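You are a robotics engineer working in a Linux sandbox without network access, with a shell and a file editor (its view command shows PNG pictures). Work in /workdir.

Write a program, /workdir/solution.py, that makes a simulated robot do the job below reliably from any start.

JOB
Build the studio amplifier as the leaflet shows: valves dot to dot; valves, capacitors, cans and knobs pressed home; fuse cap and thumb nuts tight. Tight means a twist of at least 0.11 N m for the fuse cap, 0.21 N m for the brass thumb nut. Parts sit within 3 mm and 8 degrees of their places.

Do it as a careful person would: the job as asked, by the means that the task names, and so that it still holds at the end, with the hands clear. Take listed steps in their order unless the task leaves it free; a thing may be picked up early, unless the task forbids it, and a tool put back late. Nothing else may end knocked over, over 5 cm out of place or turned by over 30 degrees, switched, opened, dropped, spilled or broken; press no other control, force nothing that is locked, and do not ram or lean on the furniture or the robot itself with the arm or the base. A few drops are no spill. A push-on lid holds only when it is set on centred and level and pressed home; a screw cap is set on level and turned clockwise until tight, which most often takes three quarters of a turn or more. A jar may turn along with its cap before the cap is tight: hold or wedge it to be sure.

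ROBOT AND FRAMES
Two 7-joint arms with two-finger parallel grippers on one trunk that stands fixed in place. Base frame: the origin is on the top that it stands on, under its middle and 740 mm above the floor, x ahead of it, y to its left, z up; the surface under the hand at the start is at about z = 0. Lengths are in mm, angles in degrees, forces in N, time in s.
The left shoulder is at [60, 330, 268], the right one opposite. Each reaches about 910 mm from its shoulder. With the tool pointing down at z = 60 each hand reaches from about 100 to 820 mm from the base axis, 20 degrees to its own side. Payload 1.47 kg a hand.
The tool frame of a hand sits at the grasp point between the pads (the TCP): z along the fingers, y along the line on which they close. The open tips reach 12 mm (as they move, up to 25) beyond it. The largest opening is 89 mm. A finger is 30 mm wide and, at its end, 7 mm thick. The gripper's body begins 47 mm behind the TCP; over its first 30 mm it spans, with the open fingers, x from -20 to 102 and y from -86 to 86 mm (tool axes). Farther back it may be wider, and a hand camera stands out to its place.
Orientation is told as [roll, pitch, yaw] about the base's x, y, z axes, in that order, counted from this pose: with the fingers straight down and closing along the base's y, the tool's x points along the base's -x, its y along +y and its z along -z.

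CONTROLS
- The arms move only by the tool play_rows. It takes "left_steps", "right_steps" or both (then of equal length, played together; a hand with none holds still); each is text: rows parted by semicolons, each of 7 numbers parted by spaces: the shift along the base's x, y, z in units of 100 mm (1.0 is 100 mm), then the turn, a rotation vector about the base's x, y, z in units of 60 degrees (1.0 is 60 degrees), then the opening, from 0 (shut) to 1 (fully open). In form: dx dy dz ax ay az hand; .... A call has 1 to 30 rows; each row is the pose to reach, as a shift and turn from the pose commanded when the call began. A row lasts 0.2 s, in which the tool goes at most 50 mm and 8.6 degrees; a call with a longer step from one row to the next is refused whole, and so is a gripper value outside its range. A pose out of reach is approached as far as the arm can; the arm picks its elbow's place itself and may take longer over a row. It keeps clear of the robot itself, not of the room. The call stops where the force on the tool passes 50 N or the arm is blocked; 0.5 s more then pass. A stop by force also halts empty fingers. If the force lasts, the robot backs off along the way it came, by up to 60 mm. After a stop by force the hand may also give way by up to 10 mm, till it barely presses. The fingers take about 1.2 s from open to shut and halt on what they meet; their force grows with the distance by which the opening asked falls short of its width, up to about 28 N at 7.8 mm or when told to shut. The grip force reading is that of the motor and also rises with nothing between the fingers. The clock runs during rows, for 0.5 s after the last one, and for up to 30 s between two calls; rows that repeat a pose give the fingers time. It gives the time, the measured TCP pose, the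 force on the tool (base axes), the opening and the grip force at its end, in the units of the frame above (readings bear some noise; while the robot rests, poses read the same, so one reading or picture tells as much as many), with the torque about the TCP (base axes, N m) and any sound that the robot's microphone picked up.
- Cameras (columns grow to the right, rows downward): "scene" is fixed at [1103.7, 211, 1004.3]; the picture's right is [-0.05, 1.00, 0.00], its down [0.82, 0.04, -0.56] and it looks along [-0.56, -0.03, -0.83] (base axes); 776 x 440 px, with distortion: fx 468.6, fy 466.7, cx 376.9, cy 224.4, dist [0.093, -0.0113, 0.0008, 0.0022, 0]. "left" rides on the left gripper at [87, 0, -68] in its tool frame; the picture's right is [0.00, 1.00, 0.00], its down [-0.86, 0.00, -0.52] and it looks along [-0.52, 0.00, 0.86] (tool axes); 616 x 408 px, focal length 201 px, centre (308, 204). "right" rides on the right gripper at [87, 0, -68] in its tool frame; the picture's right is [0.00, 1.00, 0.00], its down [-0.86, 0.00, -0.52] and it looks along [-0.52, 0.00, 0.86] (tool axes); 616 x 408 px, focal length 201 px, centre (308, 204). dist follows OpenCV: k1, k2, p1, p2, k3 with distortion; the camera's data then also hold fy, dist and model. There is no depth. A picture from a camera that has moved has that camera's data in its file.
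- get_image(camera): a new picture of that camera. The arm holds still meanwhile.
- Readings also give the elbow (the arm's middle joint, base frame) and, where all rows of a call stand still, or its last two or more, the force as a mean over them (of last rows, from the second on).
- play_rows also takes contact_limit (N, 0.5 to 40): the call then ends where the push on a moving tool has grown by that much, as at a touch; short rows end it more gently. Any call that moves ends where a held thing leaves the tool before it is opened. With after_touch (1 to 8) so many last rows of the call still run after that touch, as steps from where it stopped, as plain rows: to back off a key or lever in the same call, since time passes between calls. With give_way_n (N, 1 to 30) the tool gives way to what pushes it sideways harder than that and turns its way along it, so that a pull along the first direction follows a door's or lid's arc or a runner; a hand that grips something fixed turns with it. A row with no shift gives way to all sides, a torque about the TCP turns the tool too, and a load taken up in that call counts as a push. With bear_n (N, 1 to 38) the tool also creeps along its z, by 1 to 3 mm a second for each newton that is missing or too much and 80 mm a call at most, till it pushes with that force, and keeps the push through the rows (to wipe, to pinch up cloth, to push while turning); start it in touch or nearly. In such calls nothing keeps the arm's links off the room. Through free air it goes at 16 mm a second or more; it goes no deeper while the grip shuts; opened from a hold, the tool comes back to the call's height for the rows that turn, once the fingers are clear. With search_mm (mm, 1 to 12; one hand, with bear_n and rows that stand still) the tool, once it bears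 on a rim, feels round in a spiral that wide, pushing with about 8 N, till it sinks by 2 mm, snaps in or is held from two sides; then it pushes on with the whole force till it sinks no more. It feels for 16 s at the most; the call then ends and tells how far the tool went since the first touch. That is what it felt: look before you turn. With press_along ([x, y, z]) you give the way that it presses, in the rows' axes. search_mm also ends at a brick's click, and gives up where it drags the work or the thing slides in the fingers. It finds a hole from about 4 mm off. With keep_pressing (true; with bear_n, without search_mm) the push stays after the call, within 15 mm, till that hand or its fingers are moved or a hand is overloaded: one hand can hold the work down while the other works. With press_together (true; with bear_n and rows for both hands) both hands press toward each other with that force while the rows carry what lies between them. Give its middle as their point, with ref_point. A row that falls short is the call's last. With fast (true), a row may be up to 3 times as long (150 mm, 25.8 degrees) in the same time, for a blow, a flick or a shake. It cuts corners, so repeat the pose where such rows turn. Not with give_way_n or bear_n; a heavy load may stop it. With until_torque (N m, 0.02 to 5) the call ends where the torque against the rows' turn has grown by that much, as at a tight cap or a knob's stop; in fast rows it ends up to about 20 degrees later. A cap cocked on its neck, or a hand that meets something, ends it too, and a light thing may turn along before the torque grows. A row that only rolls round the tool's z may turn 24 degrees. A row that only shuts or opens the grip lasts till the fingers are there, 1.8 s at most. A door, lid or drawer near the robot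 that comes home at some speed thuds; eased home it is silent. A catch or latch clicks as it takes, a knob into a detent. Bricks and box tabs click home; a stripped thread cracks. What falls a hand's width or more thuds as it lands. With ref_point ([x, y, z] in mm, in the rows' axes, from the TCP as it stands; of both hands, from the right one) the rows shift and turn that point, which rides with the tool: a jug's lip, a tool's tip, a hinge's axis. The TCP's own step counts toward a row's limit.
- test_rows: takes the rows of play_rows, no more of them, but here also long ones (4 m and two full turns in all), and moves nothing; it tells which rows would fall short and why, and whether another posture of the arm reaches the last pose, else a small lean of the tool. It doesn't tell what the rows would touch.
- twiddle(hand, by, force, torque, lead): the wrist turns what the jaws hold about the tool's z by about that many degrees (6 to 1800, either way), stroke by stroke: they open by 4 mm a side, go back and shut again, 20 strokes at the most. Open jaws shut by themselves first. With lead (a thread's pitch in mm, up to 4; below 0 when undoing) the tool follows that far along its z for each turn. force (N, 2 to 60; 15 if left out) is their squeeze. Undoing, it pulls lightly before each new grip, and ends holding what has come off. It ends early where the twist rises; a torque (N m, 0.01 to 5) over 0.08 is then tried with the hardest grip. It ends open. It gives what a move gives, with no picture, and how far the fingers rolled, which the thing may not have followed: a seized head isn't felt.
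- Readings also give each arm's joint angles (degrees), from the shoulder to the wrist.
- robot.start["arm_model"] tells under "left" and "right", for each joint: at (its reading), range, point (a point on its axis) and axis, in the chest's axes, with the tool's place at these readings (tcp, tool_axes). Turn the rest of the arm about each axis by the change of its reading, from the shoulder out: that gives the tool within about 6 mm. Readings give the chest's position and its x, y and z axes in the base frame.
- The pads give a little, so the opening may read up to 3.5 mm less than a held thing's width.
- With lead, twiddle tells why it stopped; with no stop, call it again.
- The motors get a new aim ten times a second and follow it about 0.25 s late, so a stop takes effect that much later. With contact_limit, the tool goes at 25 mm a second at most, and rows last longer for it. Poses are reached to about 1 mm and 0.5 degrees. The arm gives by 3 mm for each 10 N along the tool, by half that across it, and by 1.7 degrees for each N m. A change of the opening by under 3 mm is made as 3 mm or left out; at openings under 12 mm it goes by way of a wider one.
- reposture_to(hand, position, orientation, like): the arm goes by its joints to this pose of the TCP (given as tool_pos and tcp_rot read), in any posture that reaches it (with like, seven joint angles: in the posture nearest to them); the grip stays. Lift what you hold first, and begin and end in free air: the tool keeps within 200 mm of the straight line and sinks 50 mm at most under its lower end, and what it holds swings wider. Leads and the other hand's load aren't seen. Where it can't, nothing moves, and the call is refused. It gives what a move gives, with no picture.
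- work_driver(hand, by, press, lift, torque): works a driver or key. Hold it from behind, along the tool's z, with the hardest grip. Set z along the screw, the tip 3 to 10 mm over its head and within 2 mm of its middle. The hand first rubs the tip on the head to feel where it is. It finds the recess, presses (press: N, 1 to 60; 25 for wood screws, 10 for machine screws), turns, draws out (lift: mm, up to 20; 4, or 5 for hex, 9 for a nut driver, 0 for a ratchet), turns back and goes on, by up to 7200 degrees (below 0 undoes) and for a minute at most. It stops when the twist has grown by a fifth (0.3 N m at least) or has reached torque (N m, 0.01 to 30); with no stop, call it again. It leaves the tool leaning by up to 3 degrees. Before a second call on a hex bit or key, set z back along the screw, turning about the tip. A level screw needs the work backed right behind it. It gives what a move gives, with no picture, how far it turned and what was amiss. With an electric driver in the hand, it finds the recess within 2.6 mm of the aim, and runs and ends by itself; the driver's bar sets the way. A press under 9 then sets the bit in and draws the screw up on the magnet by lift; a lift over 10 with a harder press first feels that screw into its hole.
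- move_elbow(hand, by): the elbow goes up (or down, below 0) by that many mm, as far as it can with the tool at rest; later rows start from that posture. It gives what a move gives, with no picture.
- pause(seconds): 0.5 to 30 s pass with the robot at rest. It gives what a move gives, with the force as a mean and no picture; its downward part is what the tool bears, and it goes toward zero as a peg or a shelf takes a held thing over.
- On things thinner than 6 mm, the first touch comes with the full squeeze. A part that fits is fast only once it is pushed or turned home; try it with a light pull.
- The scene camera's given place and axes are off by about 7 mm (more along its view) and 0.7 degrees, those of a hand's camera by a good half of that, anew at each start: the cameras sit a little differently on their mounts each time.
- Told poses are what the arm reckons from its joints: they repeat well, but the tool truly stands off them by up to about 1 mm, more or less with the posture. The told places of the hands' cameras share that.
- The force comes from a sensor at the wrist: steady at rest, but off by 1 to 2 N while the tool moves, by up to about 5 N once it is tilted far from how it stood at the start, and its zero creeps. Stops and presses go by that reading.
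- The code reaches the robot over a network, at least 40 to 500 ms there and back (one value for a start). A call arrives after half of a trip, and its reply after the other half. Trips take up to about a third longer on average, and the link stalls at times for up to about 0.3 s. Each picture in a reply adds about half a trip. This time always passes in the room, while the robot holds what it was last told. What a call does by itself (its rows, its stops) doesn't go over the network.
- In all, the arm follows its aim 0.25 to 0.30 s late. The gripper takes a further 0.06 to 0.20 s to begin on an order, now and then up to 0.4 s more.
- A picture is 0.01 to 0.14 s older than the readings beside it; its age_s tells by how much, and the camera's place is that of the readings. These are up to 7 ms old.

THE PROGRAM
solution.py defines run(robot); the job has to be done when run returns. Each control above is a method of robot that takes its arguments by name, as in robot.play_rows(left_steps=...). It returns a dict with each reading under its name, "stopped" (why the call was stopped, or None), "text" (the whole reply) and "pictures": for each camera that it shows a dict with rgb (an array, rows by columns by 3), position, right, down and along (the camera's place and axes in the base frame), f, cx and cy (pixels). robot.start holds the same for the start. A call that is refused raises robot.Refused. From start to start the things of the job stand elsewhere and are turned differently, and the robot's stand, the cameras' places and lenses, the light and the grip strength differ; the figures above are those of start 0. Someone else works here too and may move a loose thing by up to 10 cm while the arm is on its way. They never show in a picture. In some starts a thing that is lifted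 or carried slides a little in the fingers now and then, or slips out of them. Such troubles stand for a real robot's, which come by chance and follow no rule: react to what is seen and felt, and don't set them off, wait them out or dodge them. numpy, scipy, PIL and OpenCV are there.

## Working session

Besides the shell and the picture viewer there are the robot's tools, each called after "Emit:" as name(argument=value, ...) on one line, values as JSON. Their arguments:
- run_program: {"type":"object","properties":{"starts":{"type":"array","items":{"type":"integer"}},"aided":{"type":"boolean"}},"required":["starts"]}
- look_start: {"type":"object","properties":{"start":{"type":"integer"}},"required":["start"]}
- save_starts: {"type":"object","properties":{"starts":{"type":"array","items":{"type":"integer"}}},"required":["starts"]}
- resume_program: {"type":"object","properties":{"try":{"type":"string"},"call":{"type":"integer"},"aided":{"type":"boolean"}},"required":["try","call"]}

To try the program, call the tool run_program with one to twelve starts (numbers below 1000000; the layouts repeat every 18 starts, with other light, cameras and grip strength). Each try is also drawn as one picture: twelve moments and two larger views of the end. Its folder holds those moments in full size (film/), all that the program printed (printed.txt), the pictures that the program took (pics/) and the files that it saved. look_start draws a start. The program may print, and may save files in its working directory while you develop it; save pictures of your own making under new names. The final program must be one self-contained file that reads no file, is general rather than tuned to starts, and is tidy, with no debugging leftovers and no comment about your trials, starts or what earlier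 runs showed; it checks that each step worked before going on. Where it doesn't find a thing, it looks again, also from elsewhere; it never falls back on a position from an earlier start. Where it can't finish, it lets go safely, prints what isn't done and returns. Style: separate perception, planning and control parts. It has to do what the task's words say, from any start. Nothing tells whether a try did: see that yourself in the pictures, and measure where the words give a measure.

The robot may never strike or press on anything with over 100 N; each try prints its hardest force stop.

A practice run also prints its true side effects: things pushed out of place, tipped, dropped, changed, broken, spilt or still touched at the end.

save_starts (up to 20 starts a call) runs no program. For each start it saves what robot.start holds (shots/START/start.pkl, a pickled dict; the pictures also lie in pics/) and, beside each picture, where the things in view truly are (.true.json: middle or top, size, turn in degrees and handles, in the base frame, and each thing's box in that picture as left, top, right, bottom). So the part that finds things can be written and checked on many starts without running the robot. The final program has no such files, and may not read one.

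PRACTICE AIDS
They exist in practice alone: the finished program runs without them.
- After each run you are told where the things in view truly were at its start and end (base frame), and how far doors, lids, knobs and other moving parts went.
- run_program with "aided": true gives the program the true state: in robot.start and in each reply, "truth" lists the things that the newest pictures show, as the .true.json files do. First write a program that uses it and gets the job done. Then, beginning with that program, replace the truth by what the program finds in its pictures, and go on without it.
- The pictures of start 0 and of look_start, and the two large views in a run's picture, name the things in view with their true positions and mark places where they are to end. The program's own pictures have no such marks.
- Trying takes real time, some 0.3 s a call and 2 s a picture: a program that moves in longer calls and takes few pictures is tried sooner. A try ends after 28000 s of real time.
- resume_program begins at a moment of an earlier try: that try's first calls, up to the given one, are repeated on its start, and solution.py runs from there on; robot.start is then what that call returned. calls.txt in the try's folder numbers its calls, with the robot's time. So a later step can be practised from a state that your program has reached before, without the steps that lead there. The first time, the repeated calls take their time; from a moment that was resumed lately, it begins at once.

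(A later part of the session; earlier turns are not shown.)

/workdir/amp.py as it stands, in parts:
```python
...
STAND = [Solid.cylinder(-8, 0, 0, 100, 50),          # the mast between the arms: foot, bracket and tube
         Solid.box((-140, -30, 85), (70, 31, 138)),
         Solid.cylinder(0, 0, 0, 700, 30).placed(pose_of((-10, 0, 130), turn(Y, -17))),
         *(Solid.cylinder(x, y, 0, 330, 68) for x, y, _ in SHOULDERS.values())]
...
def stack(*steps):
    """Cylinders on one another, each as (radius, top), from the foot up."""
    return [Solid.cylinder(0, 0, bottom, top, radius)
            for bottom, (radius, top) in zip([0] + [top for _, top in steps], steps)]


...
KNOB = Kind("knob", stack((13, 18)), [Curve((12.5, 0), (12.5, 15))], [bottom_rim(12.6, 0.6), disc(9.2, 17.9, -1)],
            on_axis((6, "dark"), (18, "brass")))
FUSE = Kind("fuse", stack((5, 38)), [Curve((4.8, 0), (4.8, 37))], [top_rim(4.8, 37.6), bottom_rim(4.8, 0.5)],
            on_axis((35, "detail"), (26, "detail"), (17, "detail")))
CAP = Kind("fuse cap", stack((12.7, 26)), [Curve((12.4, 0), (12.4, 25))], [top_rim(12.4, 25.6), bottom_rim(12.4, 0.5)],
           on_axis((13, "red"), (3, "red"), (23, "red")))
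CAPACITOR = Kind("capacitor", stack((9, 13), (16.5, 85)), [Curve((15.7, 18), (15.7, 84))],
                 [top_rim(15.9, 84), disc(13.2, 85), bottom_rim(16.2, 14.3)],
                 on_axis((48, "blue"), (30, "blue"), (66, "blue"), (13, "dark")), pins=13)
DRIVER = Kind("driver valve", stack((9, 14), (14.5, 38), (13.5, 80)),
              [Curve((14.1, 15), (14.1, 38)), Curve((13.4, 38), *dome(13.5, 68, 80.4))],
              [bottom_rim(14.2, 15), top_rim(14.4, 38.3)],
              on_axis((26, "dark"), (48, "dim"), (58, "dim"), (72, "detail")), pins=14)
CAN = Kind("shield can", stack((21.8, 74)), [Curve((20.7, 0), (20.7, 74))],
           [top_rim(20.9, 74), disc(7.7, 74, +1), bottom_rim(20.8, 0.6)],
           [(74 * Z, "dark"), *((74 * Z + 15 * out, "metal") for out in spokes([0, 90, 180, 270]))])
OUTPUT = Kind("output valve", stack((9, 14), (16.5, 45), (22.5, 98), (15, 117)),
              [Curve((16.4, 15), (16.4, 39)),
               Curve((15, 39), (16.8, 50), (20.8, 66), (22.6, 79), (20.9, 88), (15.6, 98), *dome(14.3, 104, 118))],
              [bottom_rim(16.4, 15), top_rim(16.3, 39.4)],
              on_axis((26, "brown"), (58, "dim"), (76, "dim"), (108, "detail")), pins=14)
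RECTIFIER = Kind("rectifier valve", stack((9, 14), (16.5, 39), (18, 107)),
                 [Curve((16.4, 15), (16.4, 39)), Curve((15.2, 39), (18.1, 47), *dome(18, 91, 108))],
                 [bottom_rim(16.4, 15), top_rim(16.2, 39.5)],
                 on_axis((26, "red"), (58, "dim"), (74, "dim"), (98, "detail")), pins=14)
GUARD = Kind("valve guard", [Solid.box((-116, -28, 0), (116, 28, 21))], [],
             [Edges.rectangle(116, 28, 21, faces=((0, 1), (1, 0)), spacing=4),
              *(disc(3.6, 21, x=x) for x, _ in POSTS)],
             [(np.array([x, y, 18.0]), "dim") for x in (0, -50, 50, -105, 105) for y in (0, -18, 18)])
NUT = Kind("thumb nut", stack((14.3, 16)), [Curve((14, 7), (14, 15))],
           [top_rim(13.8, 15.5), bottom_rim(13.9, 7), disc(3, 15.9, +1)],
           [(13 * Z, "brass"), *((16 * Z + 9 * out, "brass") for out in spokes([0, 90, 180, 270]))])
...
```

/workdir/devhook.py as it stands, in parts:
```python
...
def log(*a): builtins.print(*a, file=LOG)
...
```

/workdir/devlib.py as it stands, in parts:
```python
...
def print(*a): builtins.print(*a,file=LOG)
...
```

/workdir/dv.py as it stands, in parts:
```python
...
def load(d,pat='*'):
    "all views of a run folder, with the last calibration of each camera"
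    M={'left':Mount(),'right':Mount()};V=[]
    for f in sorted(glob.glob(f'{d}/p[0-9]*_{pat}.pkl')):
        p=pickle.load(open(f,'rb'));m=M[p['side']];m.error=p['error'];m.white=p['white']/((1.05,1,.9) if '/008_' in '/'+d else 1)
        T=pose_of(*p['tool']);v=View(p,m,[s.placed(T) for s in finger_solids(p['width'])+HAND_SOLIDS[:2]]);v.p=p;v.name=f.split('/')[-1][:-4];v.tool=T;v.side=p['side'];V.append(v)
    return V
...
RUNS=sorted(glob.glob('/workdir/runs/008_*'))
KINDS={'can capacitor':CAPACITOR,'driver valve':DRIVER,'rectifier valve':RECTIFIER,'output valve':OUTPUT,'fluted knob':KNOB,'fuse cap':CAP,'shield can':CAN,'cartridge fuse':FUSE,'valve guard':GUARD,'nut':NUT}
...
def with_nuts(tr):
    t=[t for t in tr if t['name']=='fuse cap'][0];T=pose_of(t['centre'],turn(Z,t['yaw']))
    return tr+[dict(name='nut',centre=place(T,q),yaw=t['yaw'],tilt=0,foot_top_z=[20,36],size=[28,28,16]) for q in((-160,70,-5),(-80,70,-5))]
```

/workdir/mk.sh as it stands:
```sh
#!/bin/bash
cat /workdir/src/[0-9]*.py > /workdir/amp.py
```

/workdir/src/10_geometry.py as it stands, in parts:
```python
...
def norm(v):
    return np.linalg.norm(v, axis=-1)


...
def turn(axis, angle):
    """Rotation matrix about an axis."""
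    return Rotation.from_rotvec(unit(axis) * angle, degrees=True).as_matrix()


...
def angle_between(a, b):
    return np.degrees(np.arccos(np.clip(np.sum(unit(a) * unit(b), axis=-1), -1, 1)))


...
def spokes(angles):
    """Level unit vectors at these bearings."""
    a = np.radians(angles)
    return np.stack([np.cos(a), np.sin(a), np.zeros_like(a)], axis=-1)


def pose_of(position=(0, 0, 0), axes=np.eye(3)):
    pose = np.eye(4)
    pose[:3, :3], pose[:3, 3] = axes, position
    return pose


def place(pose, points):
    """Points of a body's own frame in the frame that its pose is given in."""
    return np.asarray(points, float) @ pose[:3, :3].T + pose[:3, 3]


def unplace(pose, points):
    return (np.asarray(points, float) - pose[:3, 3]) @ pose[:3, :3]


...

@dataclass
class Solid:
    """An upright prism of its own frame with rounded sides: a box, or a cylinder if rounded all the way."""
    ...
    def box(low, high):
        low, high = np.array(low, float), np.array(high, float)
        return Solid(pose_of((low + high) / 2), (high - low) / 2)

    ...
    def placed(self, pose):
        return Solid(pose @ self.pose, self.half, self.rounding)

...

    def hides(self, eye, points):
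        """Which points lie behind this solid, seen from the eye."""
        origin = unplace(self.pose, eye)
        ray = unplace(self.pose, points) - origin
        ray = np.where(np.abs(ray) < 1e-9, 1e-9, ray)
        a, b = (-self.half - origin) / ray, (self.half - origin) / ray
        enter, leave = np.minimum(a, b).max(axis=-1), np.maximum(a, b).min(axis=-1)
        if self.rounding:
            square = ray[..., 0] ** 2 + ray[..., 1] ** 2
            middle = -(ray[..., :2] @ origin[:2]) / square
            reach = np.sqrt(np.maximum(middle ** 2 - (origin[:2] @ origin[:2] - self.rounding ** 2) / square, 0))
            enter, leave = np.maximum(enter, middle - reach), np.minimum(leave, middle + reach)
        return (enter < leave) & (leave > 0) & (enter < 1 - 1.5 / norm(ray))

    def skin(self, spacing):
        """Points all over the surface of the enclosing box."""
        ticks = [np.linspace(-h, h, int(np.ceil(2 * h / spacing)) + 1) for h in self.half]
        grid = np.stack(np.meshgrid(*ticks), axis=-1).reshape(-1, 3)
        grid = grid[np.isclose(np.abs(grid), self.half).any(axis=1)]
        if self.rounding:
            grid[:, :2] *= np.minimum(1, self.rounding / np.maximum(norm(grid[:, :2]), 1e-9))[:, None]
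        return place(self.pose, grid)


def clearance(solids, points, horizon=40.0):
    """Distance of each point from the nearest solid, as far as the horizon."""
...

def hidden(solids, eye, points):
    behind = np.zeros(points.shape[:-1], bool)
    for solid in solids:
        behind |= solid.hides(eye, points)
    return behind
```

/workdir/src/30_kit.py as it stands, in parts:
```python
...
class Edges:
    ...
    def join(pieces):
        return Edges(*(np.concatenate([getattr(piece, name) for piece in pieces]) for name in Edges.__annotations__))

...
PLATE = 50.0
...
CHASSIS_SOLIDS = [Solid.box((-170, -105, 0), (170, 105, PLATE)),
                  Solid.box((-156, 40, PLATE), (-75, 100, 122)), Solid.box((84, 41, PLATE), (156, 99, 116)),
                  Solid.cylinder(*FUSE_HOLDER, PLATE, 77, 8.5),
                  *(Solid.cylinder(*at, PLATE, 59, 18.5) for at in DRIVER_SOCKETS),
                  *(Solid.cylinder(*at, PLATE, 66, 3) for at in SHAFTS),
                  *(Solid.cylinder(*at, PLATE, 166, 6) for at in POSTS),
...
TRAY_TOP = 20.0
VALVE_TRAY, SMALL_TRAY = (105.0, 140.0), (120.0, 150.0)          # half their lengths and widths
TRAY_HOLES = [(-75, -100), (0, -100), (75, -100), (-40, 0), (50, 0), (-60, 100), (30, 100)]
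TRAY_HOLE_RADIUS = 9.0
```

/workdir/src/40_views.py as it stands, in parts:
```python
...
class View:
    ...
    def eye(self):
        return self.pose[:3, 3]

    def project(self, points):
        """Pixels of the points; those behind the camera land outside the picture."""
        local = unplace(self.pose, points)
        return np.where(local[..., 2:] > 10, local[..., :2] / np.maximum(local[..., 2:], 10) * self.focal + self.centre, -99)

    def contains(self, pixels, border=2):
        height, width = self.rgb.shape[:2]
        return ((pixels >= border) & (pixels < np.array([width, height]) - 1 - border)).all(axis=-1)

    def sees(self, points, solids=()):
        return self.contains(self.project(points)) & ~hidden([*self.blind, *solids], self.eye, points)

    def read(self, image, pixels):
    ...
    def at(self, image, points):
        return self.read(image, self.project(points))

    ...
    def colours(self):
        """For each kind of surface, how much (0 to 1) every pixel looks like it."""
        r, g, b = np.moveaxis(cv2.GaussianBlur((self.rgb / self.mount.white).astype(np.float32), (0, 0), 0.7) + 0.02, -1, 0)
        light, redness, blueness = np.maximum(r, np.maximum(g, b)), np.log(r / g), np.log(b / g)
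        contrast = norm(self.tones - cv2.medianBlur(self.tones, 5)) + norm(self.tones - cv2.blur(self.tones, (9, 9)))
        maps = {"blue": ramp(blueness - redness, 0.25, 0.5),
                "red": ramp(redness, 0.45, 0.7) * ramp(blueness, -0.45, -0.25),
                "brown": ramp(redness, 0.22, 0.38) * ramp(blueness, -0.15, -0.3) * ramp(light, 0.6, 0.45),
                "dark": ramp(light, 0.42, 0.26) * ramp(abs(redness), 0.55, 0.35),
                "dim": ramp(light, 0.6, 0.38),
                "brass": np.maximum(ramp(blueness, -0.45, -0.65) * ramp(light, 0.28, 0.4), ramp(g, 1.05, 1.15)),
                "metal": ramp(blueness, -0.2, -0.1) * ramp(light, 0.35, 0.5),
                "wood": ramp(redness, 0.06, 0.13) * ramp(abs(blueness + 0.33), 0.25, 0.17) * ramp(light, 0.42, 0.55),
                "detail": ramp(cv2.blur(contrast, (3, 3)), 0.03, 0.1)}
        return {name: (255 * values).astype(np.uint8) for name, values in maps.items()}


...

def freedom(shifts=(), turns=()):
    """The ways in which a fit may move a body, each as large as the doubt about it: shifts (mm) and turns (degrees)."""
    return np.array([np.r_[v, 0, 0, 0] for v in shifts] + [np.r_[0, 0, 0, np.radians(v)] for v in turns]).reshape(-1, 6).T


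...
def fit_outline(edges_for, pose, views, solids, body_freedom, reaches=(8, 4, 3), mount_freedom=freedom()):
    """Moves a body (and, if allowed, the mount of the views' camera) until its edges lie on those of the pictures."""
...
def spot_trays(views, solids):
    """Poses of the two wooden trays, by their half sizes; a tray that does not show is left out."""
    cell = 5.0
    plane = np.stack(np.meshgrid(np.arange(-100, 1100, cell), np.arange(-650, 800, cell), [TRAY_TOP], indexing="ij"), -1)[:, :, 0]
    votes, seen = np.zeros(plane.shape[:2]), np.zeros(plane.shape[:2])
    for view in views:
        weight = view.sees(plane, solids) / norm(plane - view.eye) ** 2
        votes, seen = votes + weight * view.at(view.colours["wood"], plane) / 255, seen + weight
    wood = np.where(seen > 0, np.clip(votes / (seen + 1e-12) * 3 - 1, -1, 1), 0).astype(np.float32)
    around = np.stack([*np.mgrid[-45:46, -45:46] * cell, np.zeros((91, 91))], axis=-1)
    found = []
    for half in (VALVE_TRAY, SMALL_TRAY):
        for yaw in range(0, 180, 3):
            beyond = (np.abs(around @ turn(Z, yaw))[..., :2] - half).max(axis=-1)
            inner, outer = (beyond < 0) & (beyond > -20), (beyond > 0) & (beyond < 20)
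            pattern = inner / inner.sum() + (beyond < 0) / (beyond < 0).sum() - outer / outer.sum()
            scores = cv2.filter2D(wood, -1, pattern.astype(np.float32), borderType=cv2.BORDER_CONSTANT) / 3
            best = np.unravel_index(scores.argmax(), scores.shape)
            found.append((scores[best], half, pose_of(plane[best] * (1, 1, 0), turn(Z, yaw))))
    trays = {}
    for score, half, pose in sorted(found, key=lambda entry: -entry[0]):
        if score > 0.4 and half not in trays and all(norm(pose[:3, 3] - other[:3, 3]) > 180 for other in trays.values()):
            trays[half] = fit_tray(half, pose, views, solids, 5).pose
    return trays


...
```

View /workdir/v/a.png

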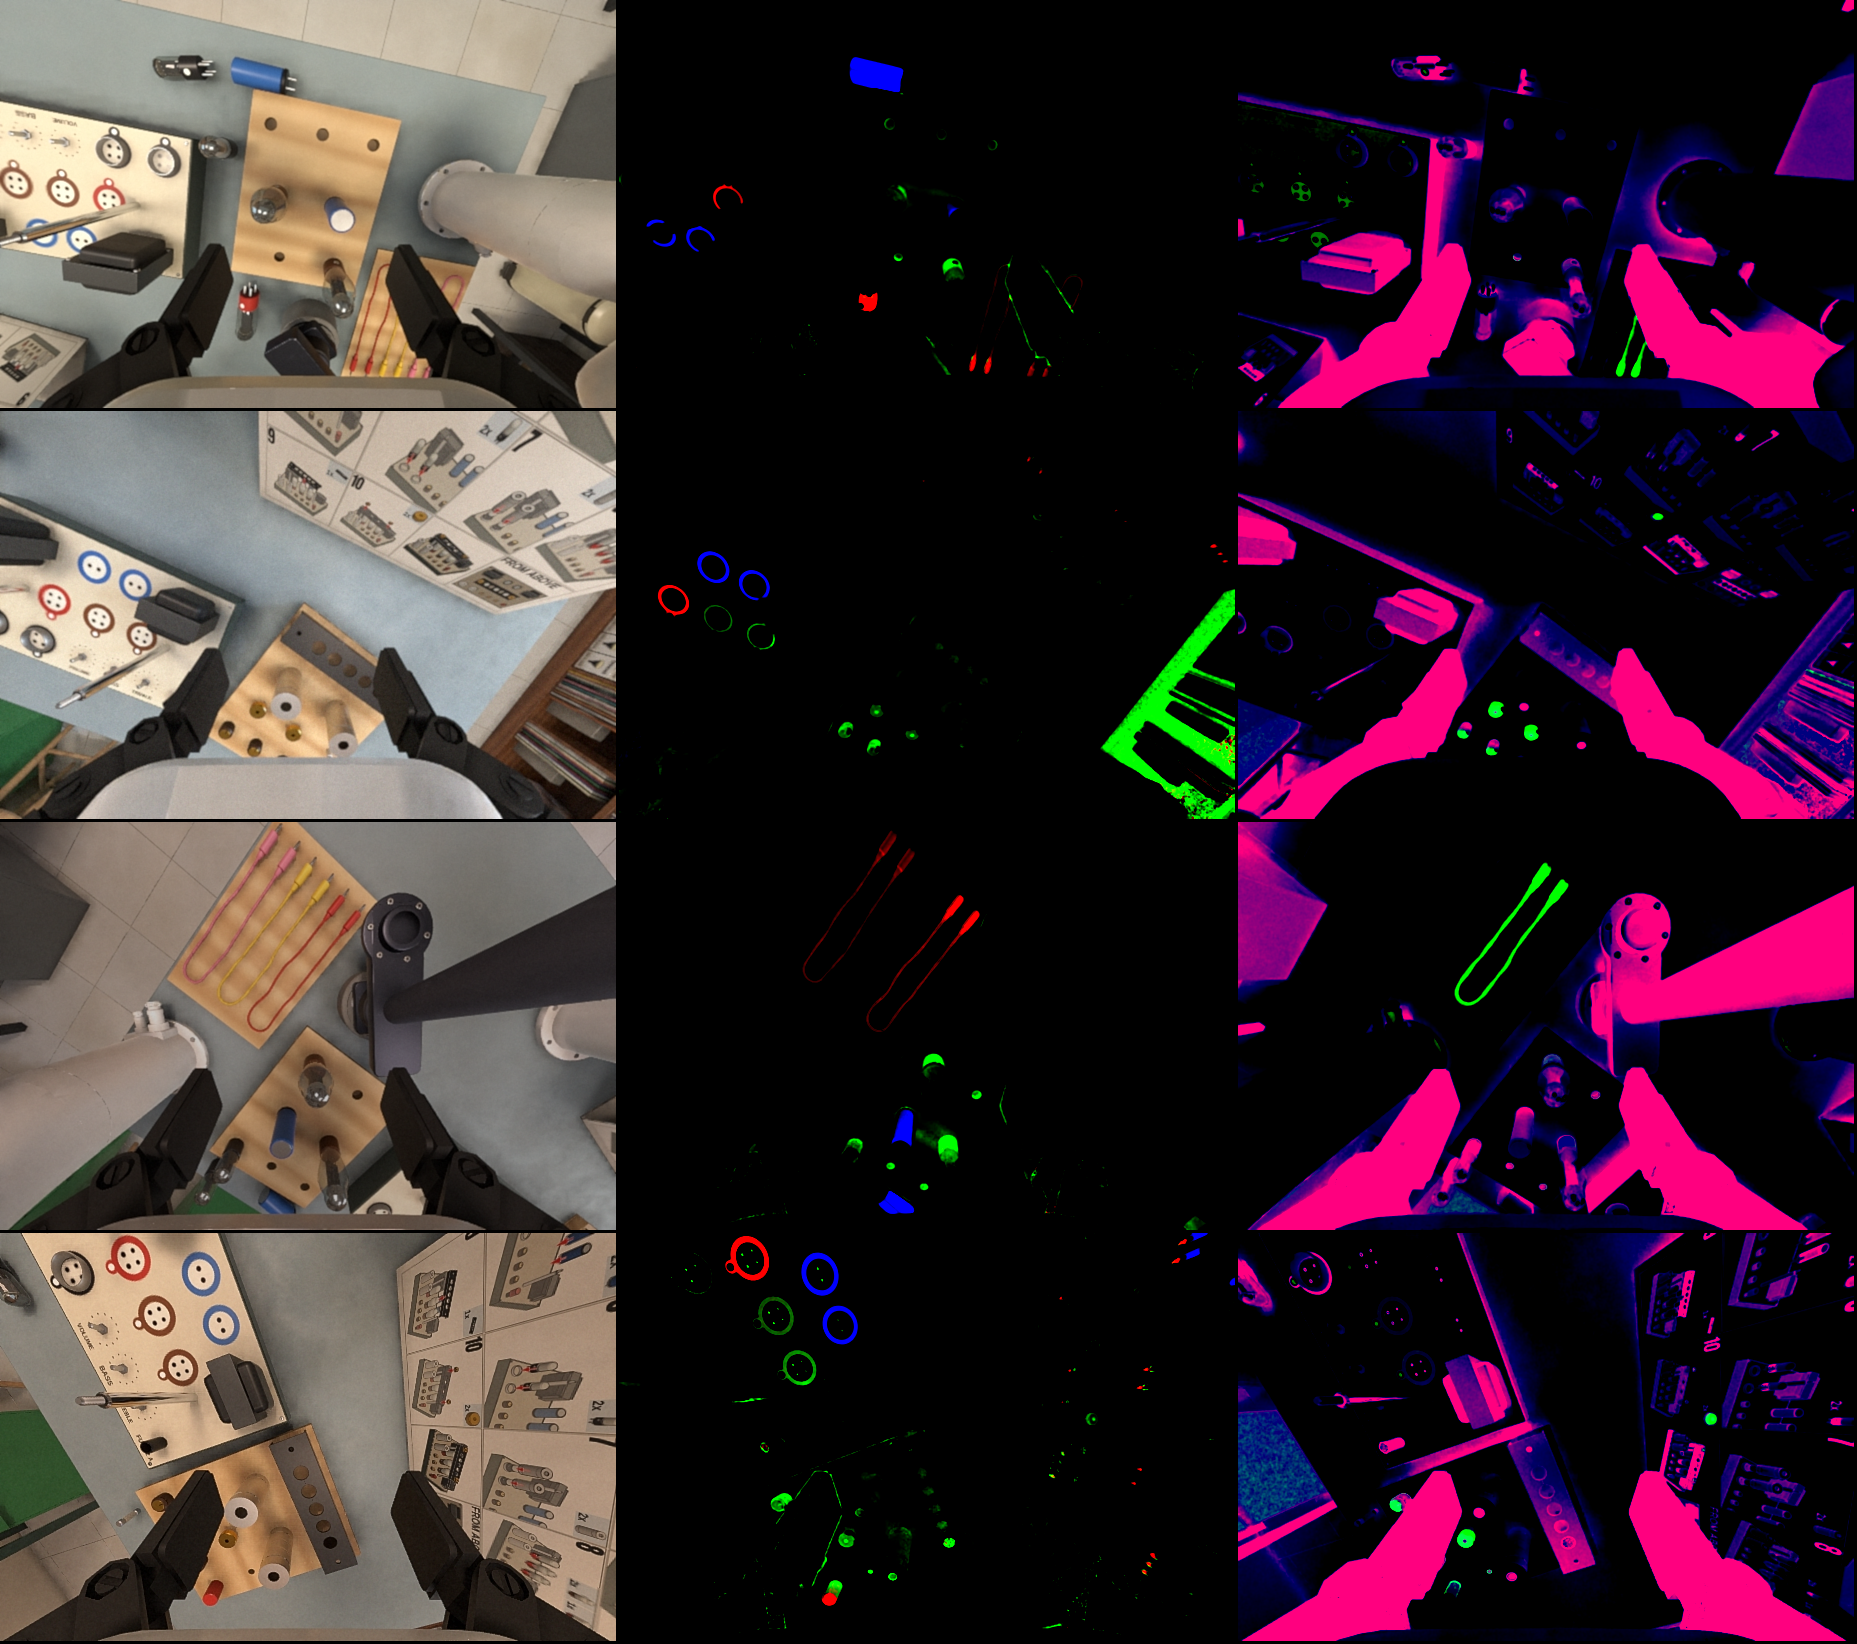

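View /workdir/v/b.png

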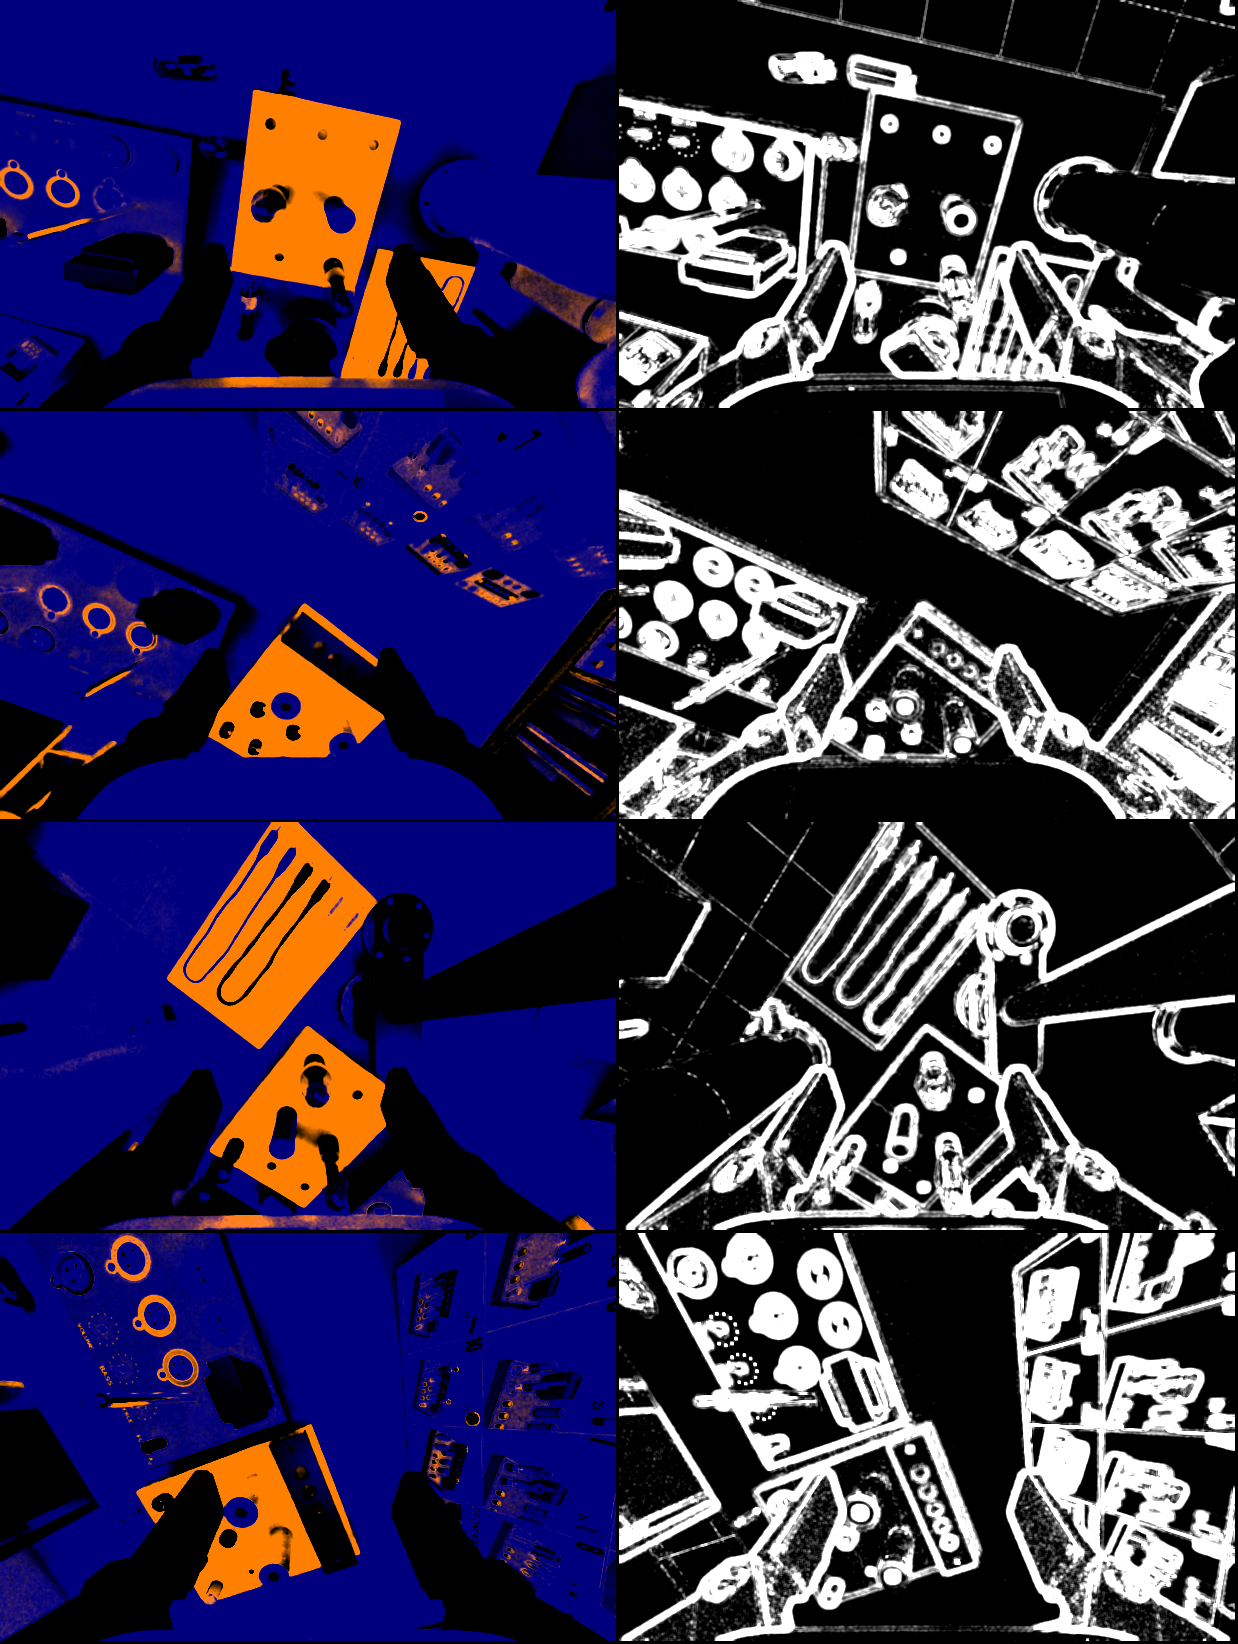

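```bash
cd /workdir && python - <<'E'
p='src/10_geometry.py';s=open(p).read()
i=s.index('    def hides(');j=s.index('    def skin(')
s=s[:i]+'''    def entry(self, eye, points):
        """At what share of the way from the eye to each point the solid begins; infinite if the line misses it."""
        origin = unplace(self.pose, eye)
        ray = unplace(self.pose, points) - origin
        ray = np.where(np.abs(ray) < 1e-9, 1e-9, ray)
        a, b = (-self.half - origin) / ray, (self.half - origin) / ray
        enter, leave = np.minimum(a, b).max(axis=-1), np.maximum(a, b).min(axis=-1)
        if self.rounding:
            square = ray[..., 0] ** 2 + ray[..., 1] ** 2
            middle = -(ray[..., :2] @ origin[:2]) / square
            reach = np.sqrt(np.maximum(middle ** 2 - (origin[:2] @ origin[:2] - self.rounding ** 2) / square, 0))
            enter, leave = np.maximum(enter, middle - reach), np.minimum(leave, middle + reach)
        return np.where((enter < leave) & (leave > 0), enter, np.inf)

'''+s[j:]
i=s.index('def hidden(')
s=s[:i]+'''def free_range(solids, eye, points):
    """How far the eye sees toward each point before a solid begins."""
    share = np.full(points.shape[:-1], np.inf)
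    for solid in solids:
        share = np.minimum(share, solid.entry(eye, points))
    return share * norm(points - eye)


'''
open(p,'w').write(s)
p='src/40_views.py';s=open(p).read()
s=s.replace('''        return self.contains(self.project(points)) & ~hidden([*self.blind, *solids], self.eye, points)
''','''        unhidden = free_range([*self.blind, *solids], self.eye, points) > norm(points - self.eye) - 1.5
        return self.contains(self.project(points)) & unhidden

    def depths(self, solids, coarse):
        """The depth at which the solids begin, for a coarser picture."""
        height, width = self.rgb.shape[:2]
        pixels = np.stack(np.meshgrid(np.arange(0, width + coarse, coarse), np.arange(0, height + coarse, coarse)), axis=-1)
        rays = np.dstack([(pixels - self.centre) / self.focal, np.ones(pixels.shape[:2])])
        depths = free_range([*self.blind, *solids], self.eye, place(self.pose, rays)) / norm(rays)
        return np.minimum(depths, 5000).astype(np.float32)
''')
s=s.replace('''def freedom(shifts=(), turns=()):
    """The ways in which a fit may move a body, each as large as the doubt about it: shifts (mm) and turns (degrees)."""
    return np.array([np.r_[v, 0, 0, 0] for v in shifts] + [np.r_[0, 0, 0, np.radians(v)] for v in turns]).reshape(-1, 6).T
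''','''def freedom(shifts=(), turns=(), pivot=(0, 0, 0)):
    """The ways in which a fit may move a body, each as large as the doubt about it: shifts (mm), and turns (degrees)
    about a pivot that is given from the body's origin."""
    turns = [np.r_[np.cross(pivot, v), v] for v in np.radians(turns)]
    return np.array([np.r_[v, 0, 0, 0] for v in shifts] + turns).reshape(-1, 6).T
''')
s=s.replace('''        return {name: (255 * values).astype(np.uint8) for name, values in maps.items()}
''','''        return (255 * np.dstack([maps[name] for name in COLOURS])).astype(np.uint8)
''')
s=s.replace('''@dataclass
class Mount:''','''COLOURS = ["blue", "red", "brown", "dark", "dim", "brass", "metal", "wood", "detail"]


@dataclass
class Mount:''')
s=s.replace('view.at(view.colours["wood"], plane) / 255','view.at(view.colours, plane)[..., COLOURS.index("wood")] / 255')
open(p,'w').write(s)
E
cat > src/50_finding.py <<'E'
# ======================================================================================================================
# Perception: loose parts
# ======================================================================================================================

@dataclass(eq=False)
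class Part:
    kind: Kind
    pose: np.ndarray
    score: float = 1.0

    @property
    def axis(self):
        return self.pose[:3, 2]

    @property
    def middle(self):
        return place(self.pose, self.kind.height / 2 * Z)

    @property
    def upright(self):
        return angle_between(self.axis, Z) < 6

    @property
    def solids(self):
        return [solid.placed(self.pose) for solid in self.kind.solids]

    def overlaps(self, solids, depth=4.0):
        """Whether it would have to lie inside these solids."""
        core = place(self.pose, np.linspace(self.kind.pins + 4, self.kind.height - 4, 6)[:, None] * Z)
        return clearance(solids, core).min() < min(self.kind.radius, 14) - depth - 4


class ColourVolume:
    """For every cell of a block of space, how far the views that see it agree on each colour."""
    CELL = 4.0

    def __init__(self, views, solids, centre, half_span):
        self.origin = np.array([centre[0] - half_span, centre[1] - half_span, 1.0])
        self.shape = np.array([2 * half_span // self.CELL, 2 * half_span // self.CELL, 40], int)
        cells = (self.origin + self.CELL * np.indices(self.shape).reshape(3, -1).T).astype(np.float32)
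        votes, total = np.zeros((len(cells), len(COLOURS)), np.float32), np.full(len(cells), 0.8, np.float32)
        for view in views:
            pose = view.pose.astype(np.float32)
            local = (cells - pose[:3, 3]) @ pose[:3, :3]
            pixels = local[:, :2] * (view.focal / np.maximum(local[:, 2:], 1)) + view.centre.astype(np.float32)
            seen = np.flatnonzero(view.contains(pixels) & (local[:, 2] > 60))
            seen = seen[view.read(ndimage.minimum_filter(view.depths(solids, 4), 2), pixels[seen] / 4) > local[seen, 2] - 3]
            weight = np.minimum(1.2, 1.3 * view.focal / local[seen, 2]) ** 2
            votes[seen] += view.read(view.colours, pixels[seen]) * weight[:, None]
            total[seen] += weight
        self.agreement = votes / (255 * total[:, None])

    def read(self, points, colour):
        cells = np.clip(np.rint((points - self.origin) / self.CELL).astype(int), 0, self.shape - 1)
        return self.agreement[np.ravel_multi_index(np.moveaxis(cells, -1, 0), self.shape), COLOURS.index(colour)]

    def likeness(self, kind, feet, axes):
        """How well a kind's colours show, for parts at these places."""
        shown = [self.read(feet + axes @ point, colour) for point, colour in kind.cues]
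        point, colour = kind.cues[0]
        around = [self.read(feet + axes @ (point + (kind.radius + 7) * out), colour) for out in spokes([0, 90, 180, 270])]
        return np.exp(np.log(np.array(shown) + 0.1).mean(axis=0)) - 0.1 - 0.4 * np.mean(around, axis=0)

    def guesses(self, kind, count):
        """The likeliest distinct resting poses of a kind."""
        point, colour = kind.cues[0]
        plan = self.origin * (1, 1, 0) + self.CELL * np.indices([*self.shape[:2], 1]).reshape(3, -1).T
        found = []
        for axes, height in resting_ways(kind):
            feet = plan + (height * Z - axes @ point * (1, 1, 0))
            feet = feet[self.read(feet + axes @ point, colour) > 0.25]
            scores = self.likeness(kind, feet, axes) * (1.0 if axes[2, 2] > 0.99 else 0.93)
            found += [Part(kind, pose_of(feet[i], axes), scores[i]) for i in np.argsort(-scores)[:150] if scores[i] > 0.15]
        found.sort(key=lambda part: -part.score)
        ends = np.array([[part.pose[:3, 3], part.middle, place(part.pose, kind.cues[-1][0])] for part in found])
        chosen, open_ = [], np.ones(len(found), bool)
        while open_.any() and len(chosen) < count:
            best = int(np.argmax(open_))
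            chosen.append(found[best])
            open_ &= norm(ends - ends[best]).max(axis=1) > 18
        return chosen


@lru_cache(maxsize=None)
def resting_ways(kind):
    """The axes and the height of the foot for a part that stands, stands in a hole, lies or leans."""
    levels = (0, TRAY_TOP, PLATE)
    if kind is GUARD:
        return [(turn(Z, yaw), level) for yaw in range(0, 180, 4) for level in levels[:2]]
    sunk = FUSE_HOLE_DEPTH if kind is FUSE else kind.pins
    ways = [(np.eye(3), height) for height in {*levels, TRAY_TOP - sunk}]
    for yaw in range(0, 360, 12):
        ways += [(turn(Z, yaw) @ turn(Y, 90), level + kind.radius) for level in levels]
        if kind.pins:
            ways += [(turn(Z, yaw) @ turn(Y, tilt), 10 * np.sin(np.radians(tilt))) for tilt in (20, 35, 50, 70)]
    return ways


def fit_part(part, views, solids, doubt):
    """The part where its outline fits the views best, scored by how much of that outline shows."""
    kind, pose = part.kind, part.pose
    if part.axis[2] > 0.9999:
        ways = freedom([doubt * X, doubt * Y], [doubt / 2 * Z] if kind is GUARD else [])
    else:
        ways = freedom(doubt * np.eye(3), 1.5 * doubt * pose[:3, :2].T, part.middle - pose[:3, 3])
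    fit = fit_outline(kind.outline, pose, views, solids, ways, (8, 4, 3) if doubt > 2 else (5, 3))
    return Part(kind, fit.pose, fit.support * fit.count / (fit.count + 10))


def find_parts(wanted, views, solids, centre, half_span):
    """The parts that show within a square of the bench, as many of each kind as are wanted at the most."""
    volume = ColourVolume(views, solids, centre, half_span)
    candidates = []
    for kind in dict.fromkeys(wanted):
        for guess in volume.guesses(kind, 4 * wanted.count(kind) + 4):
            near = sorted(views, key=lambda view: norm(view.eye - guess.middle) + 1e4 * ~view.sees(guess.middle, solids))
            part = fit_part(guess, near[:5], solids, 3)
            likeness = volume.likeness(kind, part.pose[:3, 3], part.pose[:3, :3])
            part.detail = (part.score, likeness, guess.score)
            part.score *= np.sqrt(max(likeness, 0))
            candidates.append(part)
    found, wanted = [], list(wanted)
    for part in sorted(candidates, key=lambda part: -part.score):
        if part.kind in wanted and part.score > 0.1 and not part.overlaps([s for other in found for s in other.solids]):
            wanted.remove(part.kind)
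            found.append(part)
    find_parts.candidates = candidates
    return found


E
cat >> src/30_kit.py <<'E'
FUSE_HOLE_DEPTH = 15.0


E
python - <<'E'
p='/workdir/src/30_kit.py';s=open(p).read()
s=s.replace("TRAY_HOLE_RADIUS = 9.0\n\n\nFUSE","TRAY_HOLE_RADIUS = 9.0\nFUSE");open(p,'w').write(s)
E
tail -8 src/30_kit.py; ./mk.sh; cat > det.py <<'E'
from dv import *
def tray_solids(trays): return [Solid.box((-h[0],-h[1],0),(*h,20)).placed(P) for h,P in trays.items()]
for d in [RUNS[int(a)] for a in sys.argv[1:]] or RUNS:
    V=load(d);tr=with_nuts(pickle.load(open(d+'/start.pkl','rb'))['truth'])
    ch=[t for t in tr if 'chassis' in t['name']][0];C=pose_of((*ch['centre'][:2],0),turn(Z,ch['yaw']))
    cap=[t for t in tr if t['name']=='fuse cap'][0];R=turn(Z,cap['yaw']);ST=pose_of(np.array(cap['centre'])*(1,1,0)-R@(90,-110,0),R)
    for side,wanted in(('right',[CAPACITOR,DRIVER,OUTPUT]*2+[RECTIFIER]),('left',[KNOB]*3+[FUSE,CAP,GUARD]+[CAN,NUT]*2)):
        W=[v for v in V if v.side==side and('cal' in v.name or 'survey' in v.name)]
        sol=STAND+[s.placed(C) for s in CHASSIS_SOLIDS]
        trays=spot_trays(W,sol) if side=='right' else {SMALL_TRAY:ST}
        cen=trays[VALVE_TRAY if side=='right' else SMALL_TRAY][:3,3]
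        t0=time.time();F=find_parts(wanted,W,sol+tray_solids(trays),cen,300);print('==',d[-2:],side,len(F),'of',len(wanted),f'{time.time()-t0:.1f}s')
        def err(p):
            e=[(norm(p.middle-t['centre']),abs(angle_between(p.axis,Z)-t['tilt'])) for t in tr if KINDS.get(t['name']) is p.kind]
            return min(e)
        o=[]
        for p in F:
            e=err(p);bad=e[0]>(7 if p.kind is NUT else 3) or e[1]>4
            o.append(f"{p.kind.name[:5]} {p.score:.2f}"+(f" BAD{np.round(e)}{p.middle.round()}{np.array(p.detail)}" if bad else ''))
        print('  ',' | '.join(o))
        rest=sorted([p for p in find_parts.candidates if err(p)[0]>25],key=lambda p:-p.score)[:3]
        print('   false:',' | '.join(f"{p.kind.name[:5]} {p.score:.2f}{p.middle.round()}{np.array(p.detail)}" for p in rest))
E
python det.py 0 2 7
```

```text
TRAY_TOP = 20.0
VALVE_TRAY, SMALL_TRAY = (105.0, 140.0), (120.0, 150.0)          # half their lengths and widths
TRAY_HOLES = [(-75, -100), (0, -100), (75, -100), (-40, 0), (50, 0), (-60, 100), (30, 100)]
TRAY_HOLE_RADIUS = 9.0
FUSE_HOLE_DEPTH = 15.0


== 19 right 7 of 7 5.1s
   outpu 0.42 | recti 0.38 | drive 0.32 | capac 0.31 | outpu 0.28 BAD[7. 3.][ 89. -89.  58.][0.34 0.67 0.65] | capac 0.28 BAD[2. 8.][ 409. -208.   17.][0.39 0.52 0.61] | drive 0.19 BAD[397.   0.][29. 36. 90.][0.25 0.59 0.6 ]
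   false: drive 0.19[29. 36. 90.][0.25 0.59 0.6 ] | drive 0.18[43. 33. 90.][0.22 0.66 0.68] | drive 0.17[320.  67.  90.][0.21 0.66 0.66]
== 19 left 10 of 10 6.2s
   thumb 0.60 | thumb 0.60 | shiel 0.57 | fuse  0.54 | shiel 0.53 | knob 0.52 | knob 0.46 | fuse 0.45 BAD[451.  87.][419. 108.  49.][0.54 0.71 0.75] | knob 0.45 | valve 0.36 BAD[11.  0.][615. 436.  30.][0.57 0.41 0.47]
   false: fuse 0.45[419. 108.  49.][0.54 0.71 0.75] | fuse 0.39[518.  96.  48.][0.49 0.64 0.76] | fuse 0.35[518.  95.  48.][0.47 0.57 0.77]
== 22 right 7 of 7 6.1s
   capac 0.46 | capac 0.37 | outpu 0.33 BAD[4. 6.][230. -96.  61.][0.39 0.72 0.68] | outpu 0.32 BAD[6. 9.][  78. -102.   60.][0.37 0.72 0.63] | drive 0.31 BAD[ 8. 17.][324. -84.  41.][0.37 0.7  0.69] | recti 0.23 BAD[5. 4.][93. 73. 16.][0.34 0.44 0.56] | drive 0.17 BAD[305.   0.][ 28. -34.  90.][0.22 0.64 0.64]
   false: drive 0.18[ 228. -102.   90.][0.22 0.65 0.67] | drive 0.17[ 28. -34.  90.][0.22 0.64 0.64] | drive 0.17[  86. -110.   90.][0.24 0.49 0.65]
== 22 left 10 of 10 6.7s
   thumb 0.60 | thumb 0.57 | fuse  0.53 | shiel 0.52 | knob 0.47 | valve 0.45 BAD[7. 0.][543. 420.  30.][0.58 0.6  0.48] | shiel 0.43 | fuse 0.43 BAD[298.  90.][412. 135.  50.][0.53 0.65 0.75] | knob 0.43 | knob 0.42
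   false: fuse 0.43[412. 135.  50.][0.53 0.65 0.75] | valve 0.42[528. 405.  30.][0.57 0.54 0.47] | fuse 0.42[403. 126.  50.][0.51 0.66 0.75]
== 30 right 7 of 7 6.7s
   capac 0.48 | capac 0.45 | outpu 0.41 BAD[2. 5.][245. -81.  63.][0.48 0.73 0.77] | drive 0.41 BAD[6. 0.][ 221. -240.   40.][0.48 0.72 0.75] | outpu 0.37 BAD[7. 0.][ 94. -81.  58.][0.41 0.79 0.81] | drive 0.25 BAD[334.   0.][36. 35. 90.][0.3  0.68 0.72] | recti 0.24 BAD[8. 1.][88. 71. 15.][0.33 0.5  0.65]
   false: drive 0.31[250. -88.  90.][0.38 0.66 0.71] | drive 0.26[ 91. -77.  90.][0.38 0.44 0.68] | drive 0.25[36. 35. 90.][0.3  0.68 0.72]
== 30 left 10 of 10 6.4s
   valve 0.58 | thumb 0.57 | fuse  0.55 | thumb 0.50 | shiel 0.47 | knob 0.45 | fuse 0.44 BAD[445.  89.][413. 134.  50.][0.54 0.66 0.76] | knob 0.42 | shiel 0.42 | knob 0.42
   false: fuse 0.44[413. 134.  50.][0.54 0.66 0.76] | fuse 0.41[501. 102.  49.][0.5  0.68 0.75] | fuse 0.41[404. 122.  50.][0.5  0.68 0.75]
```

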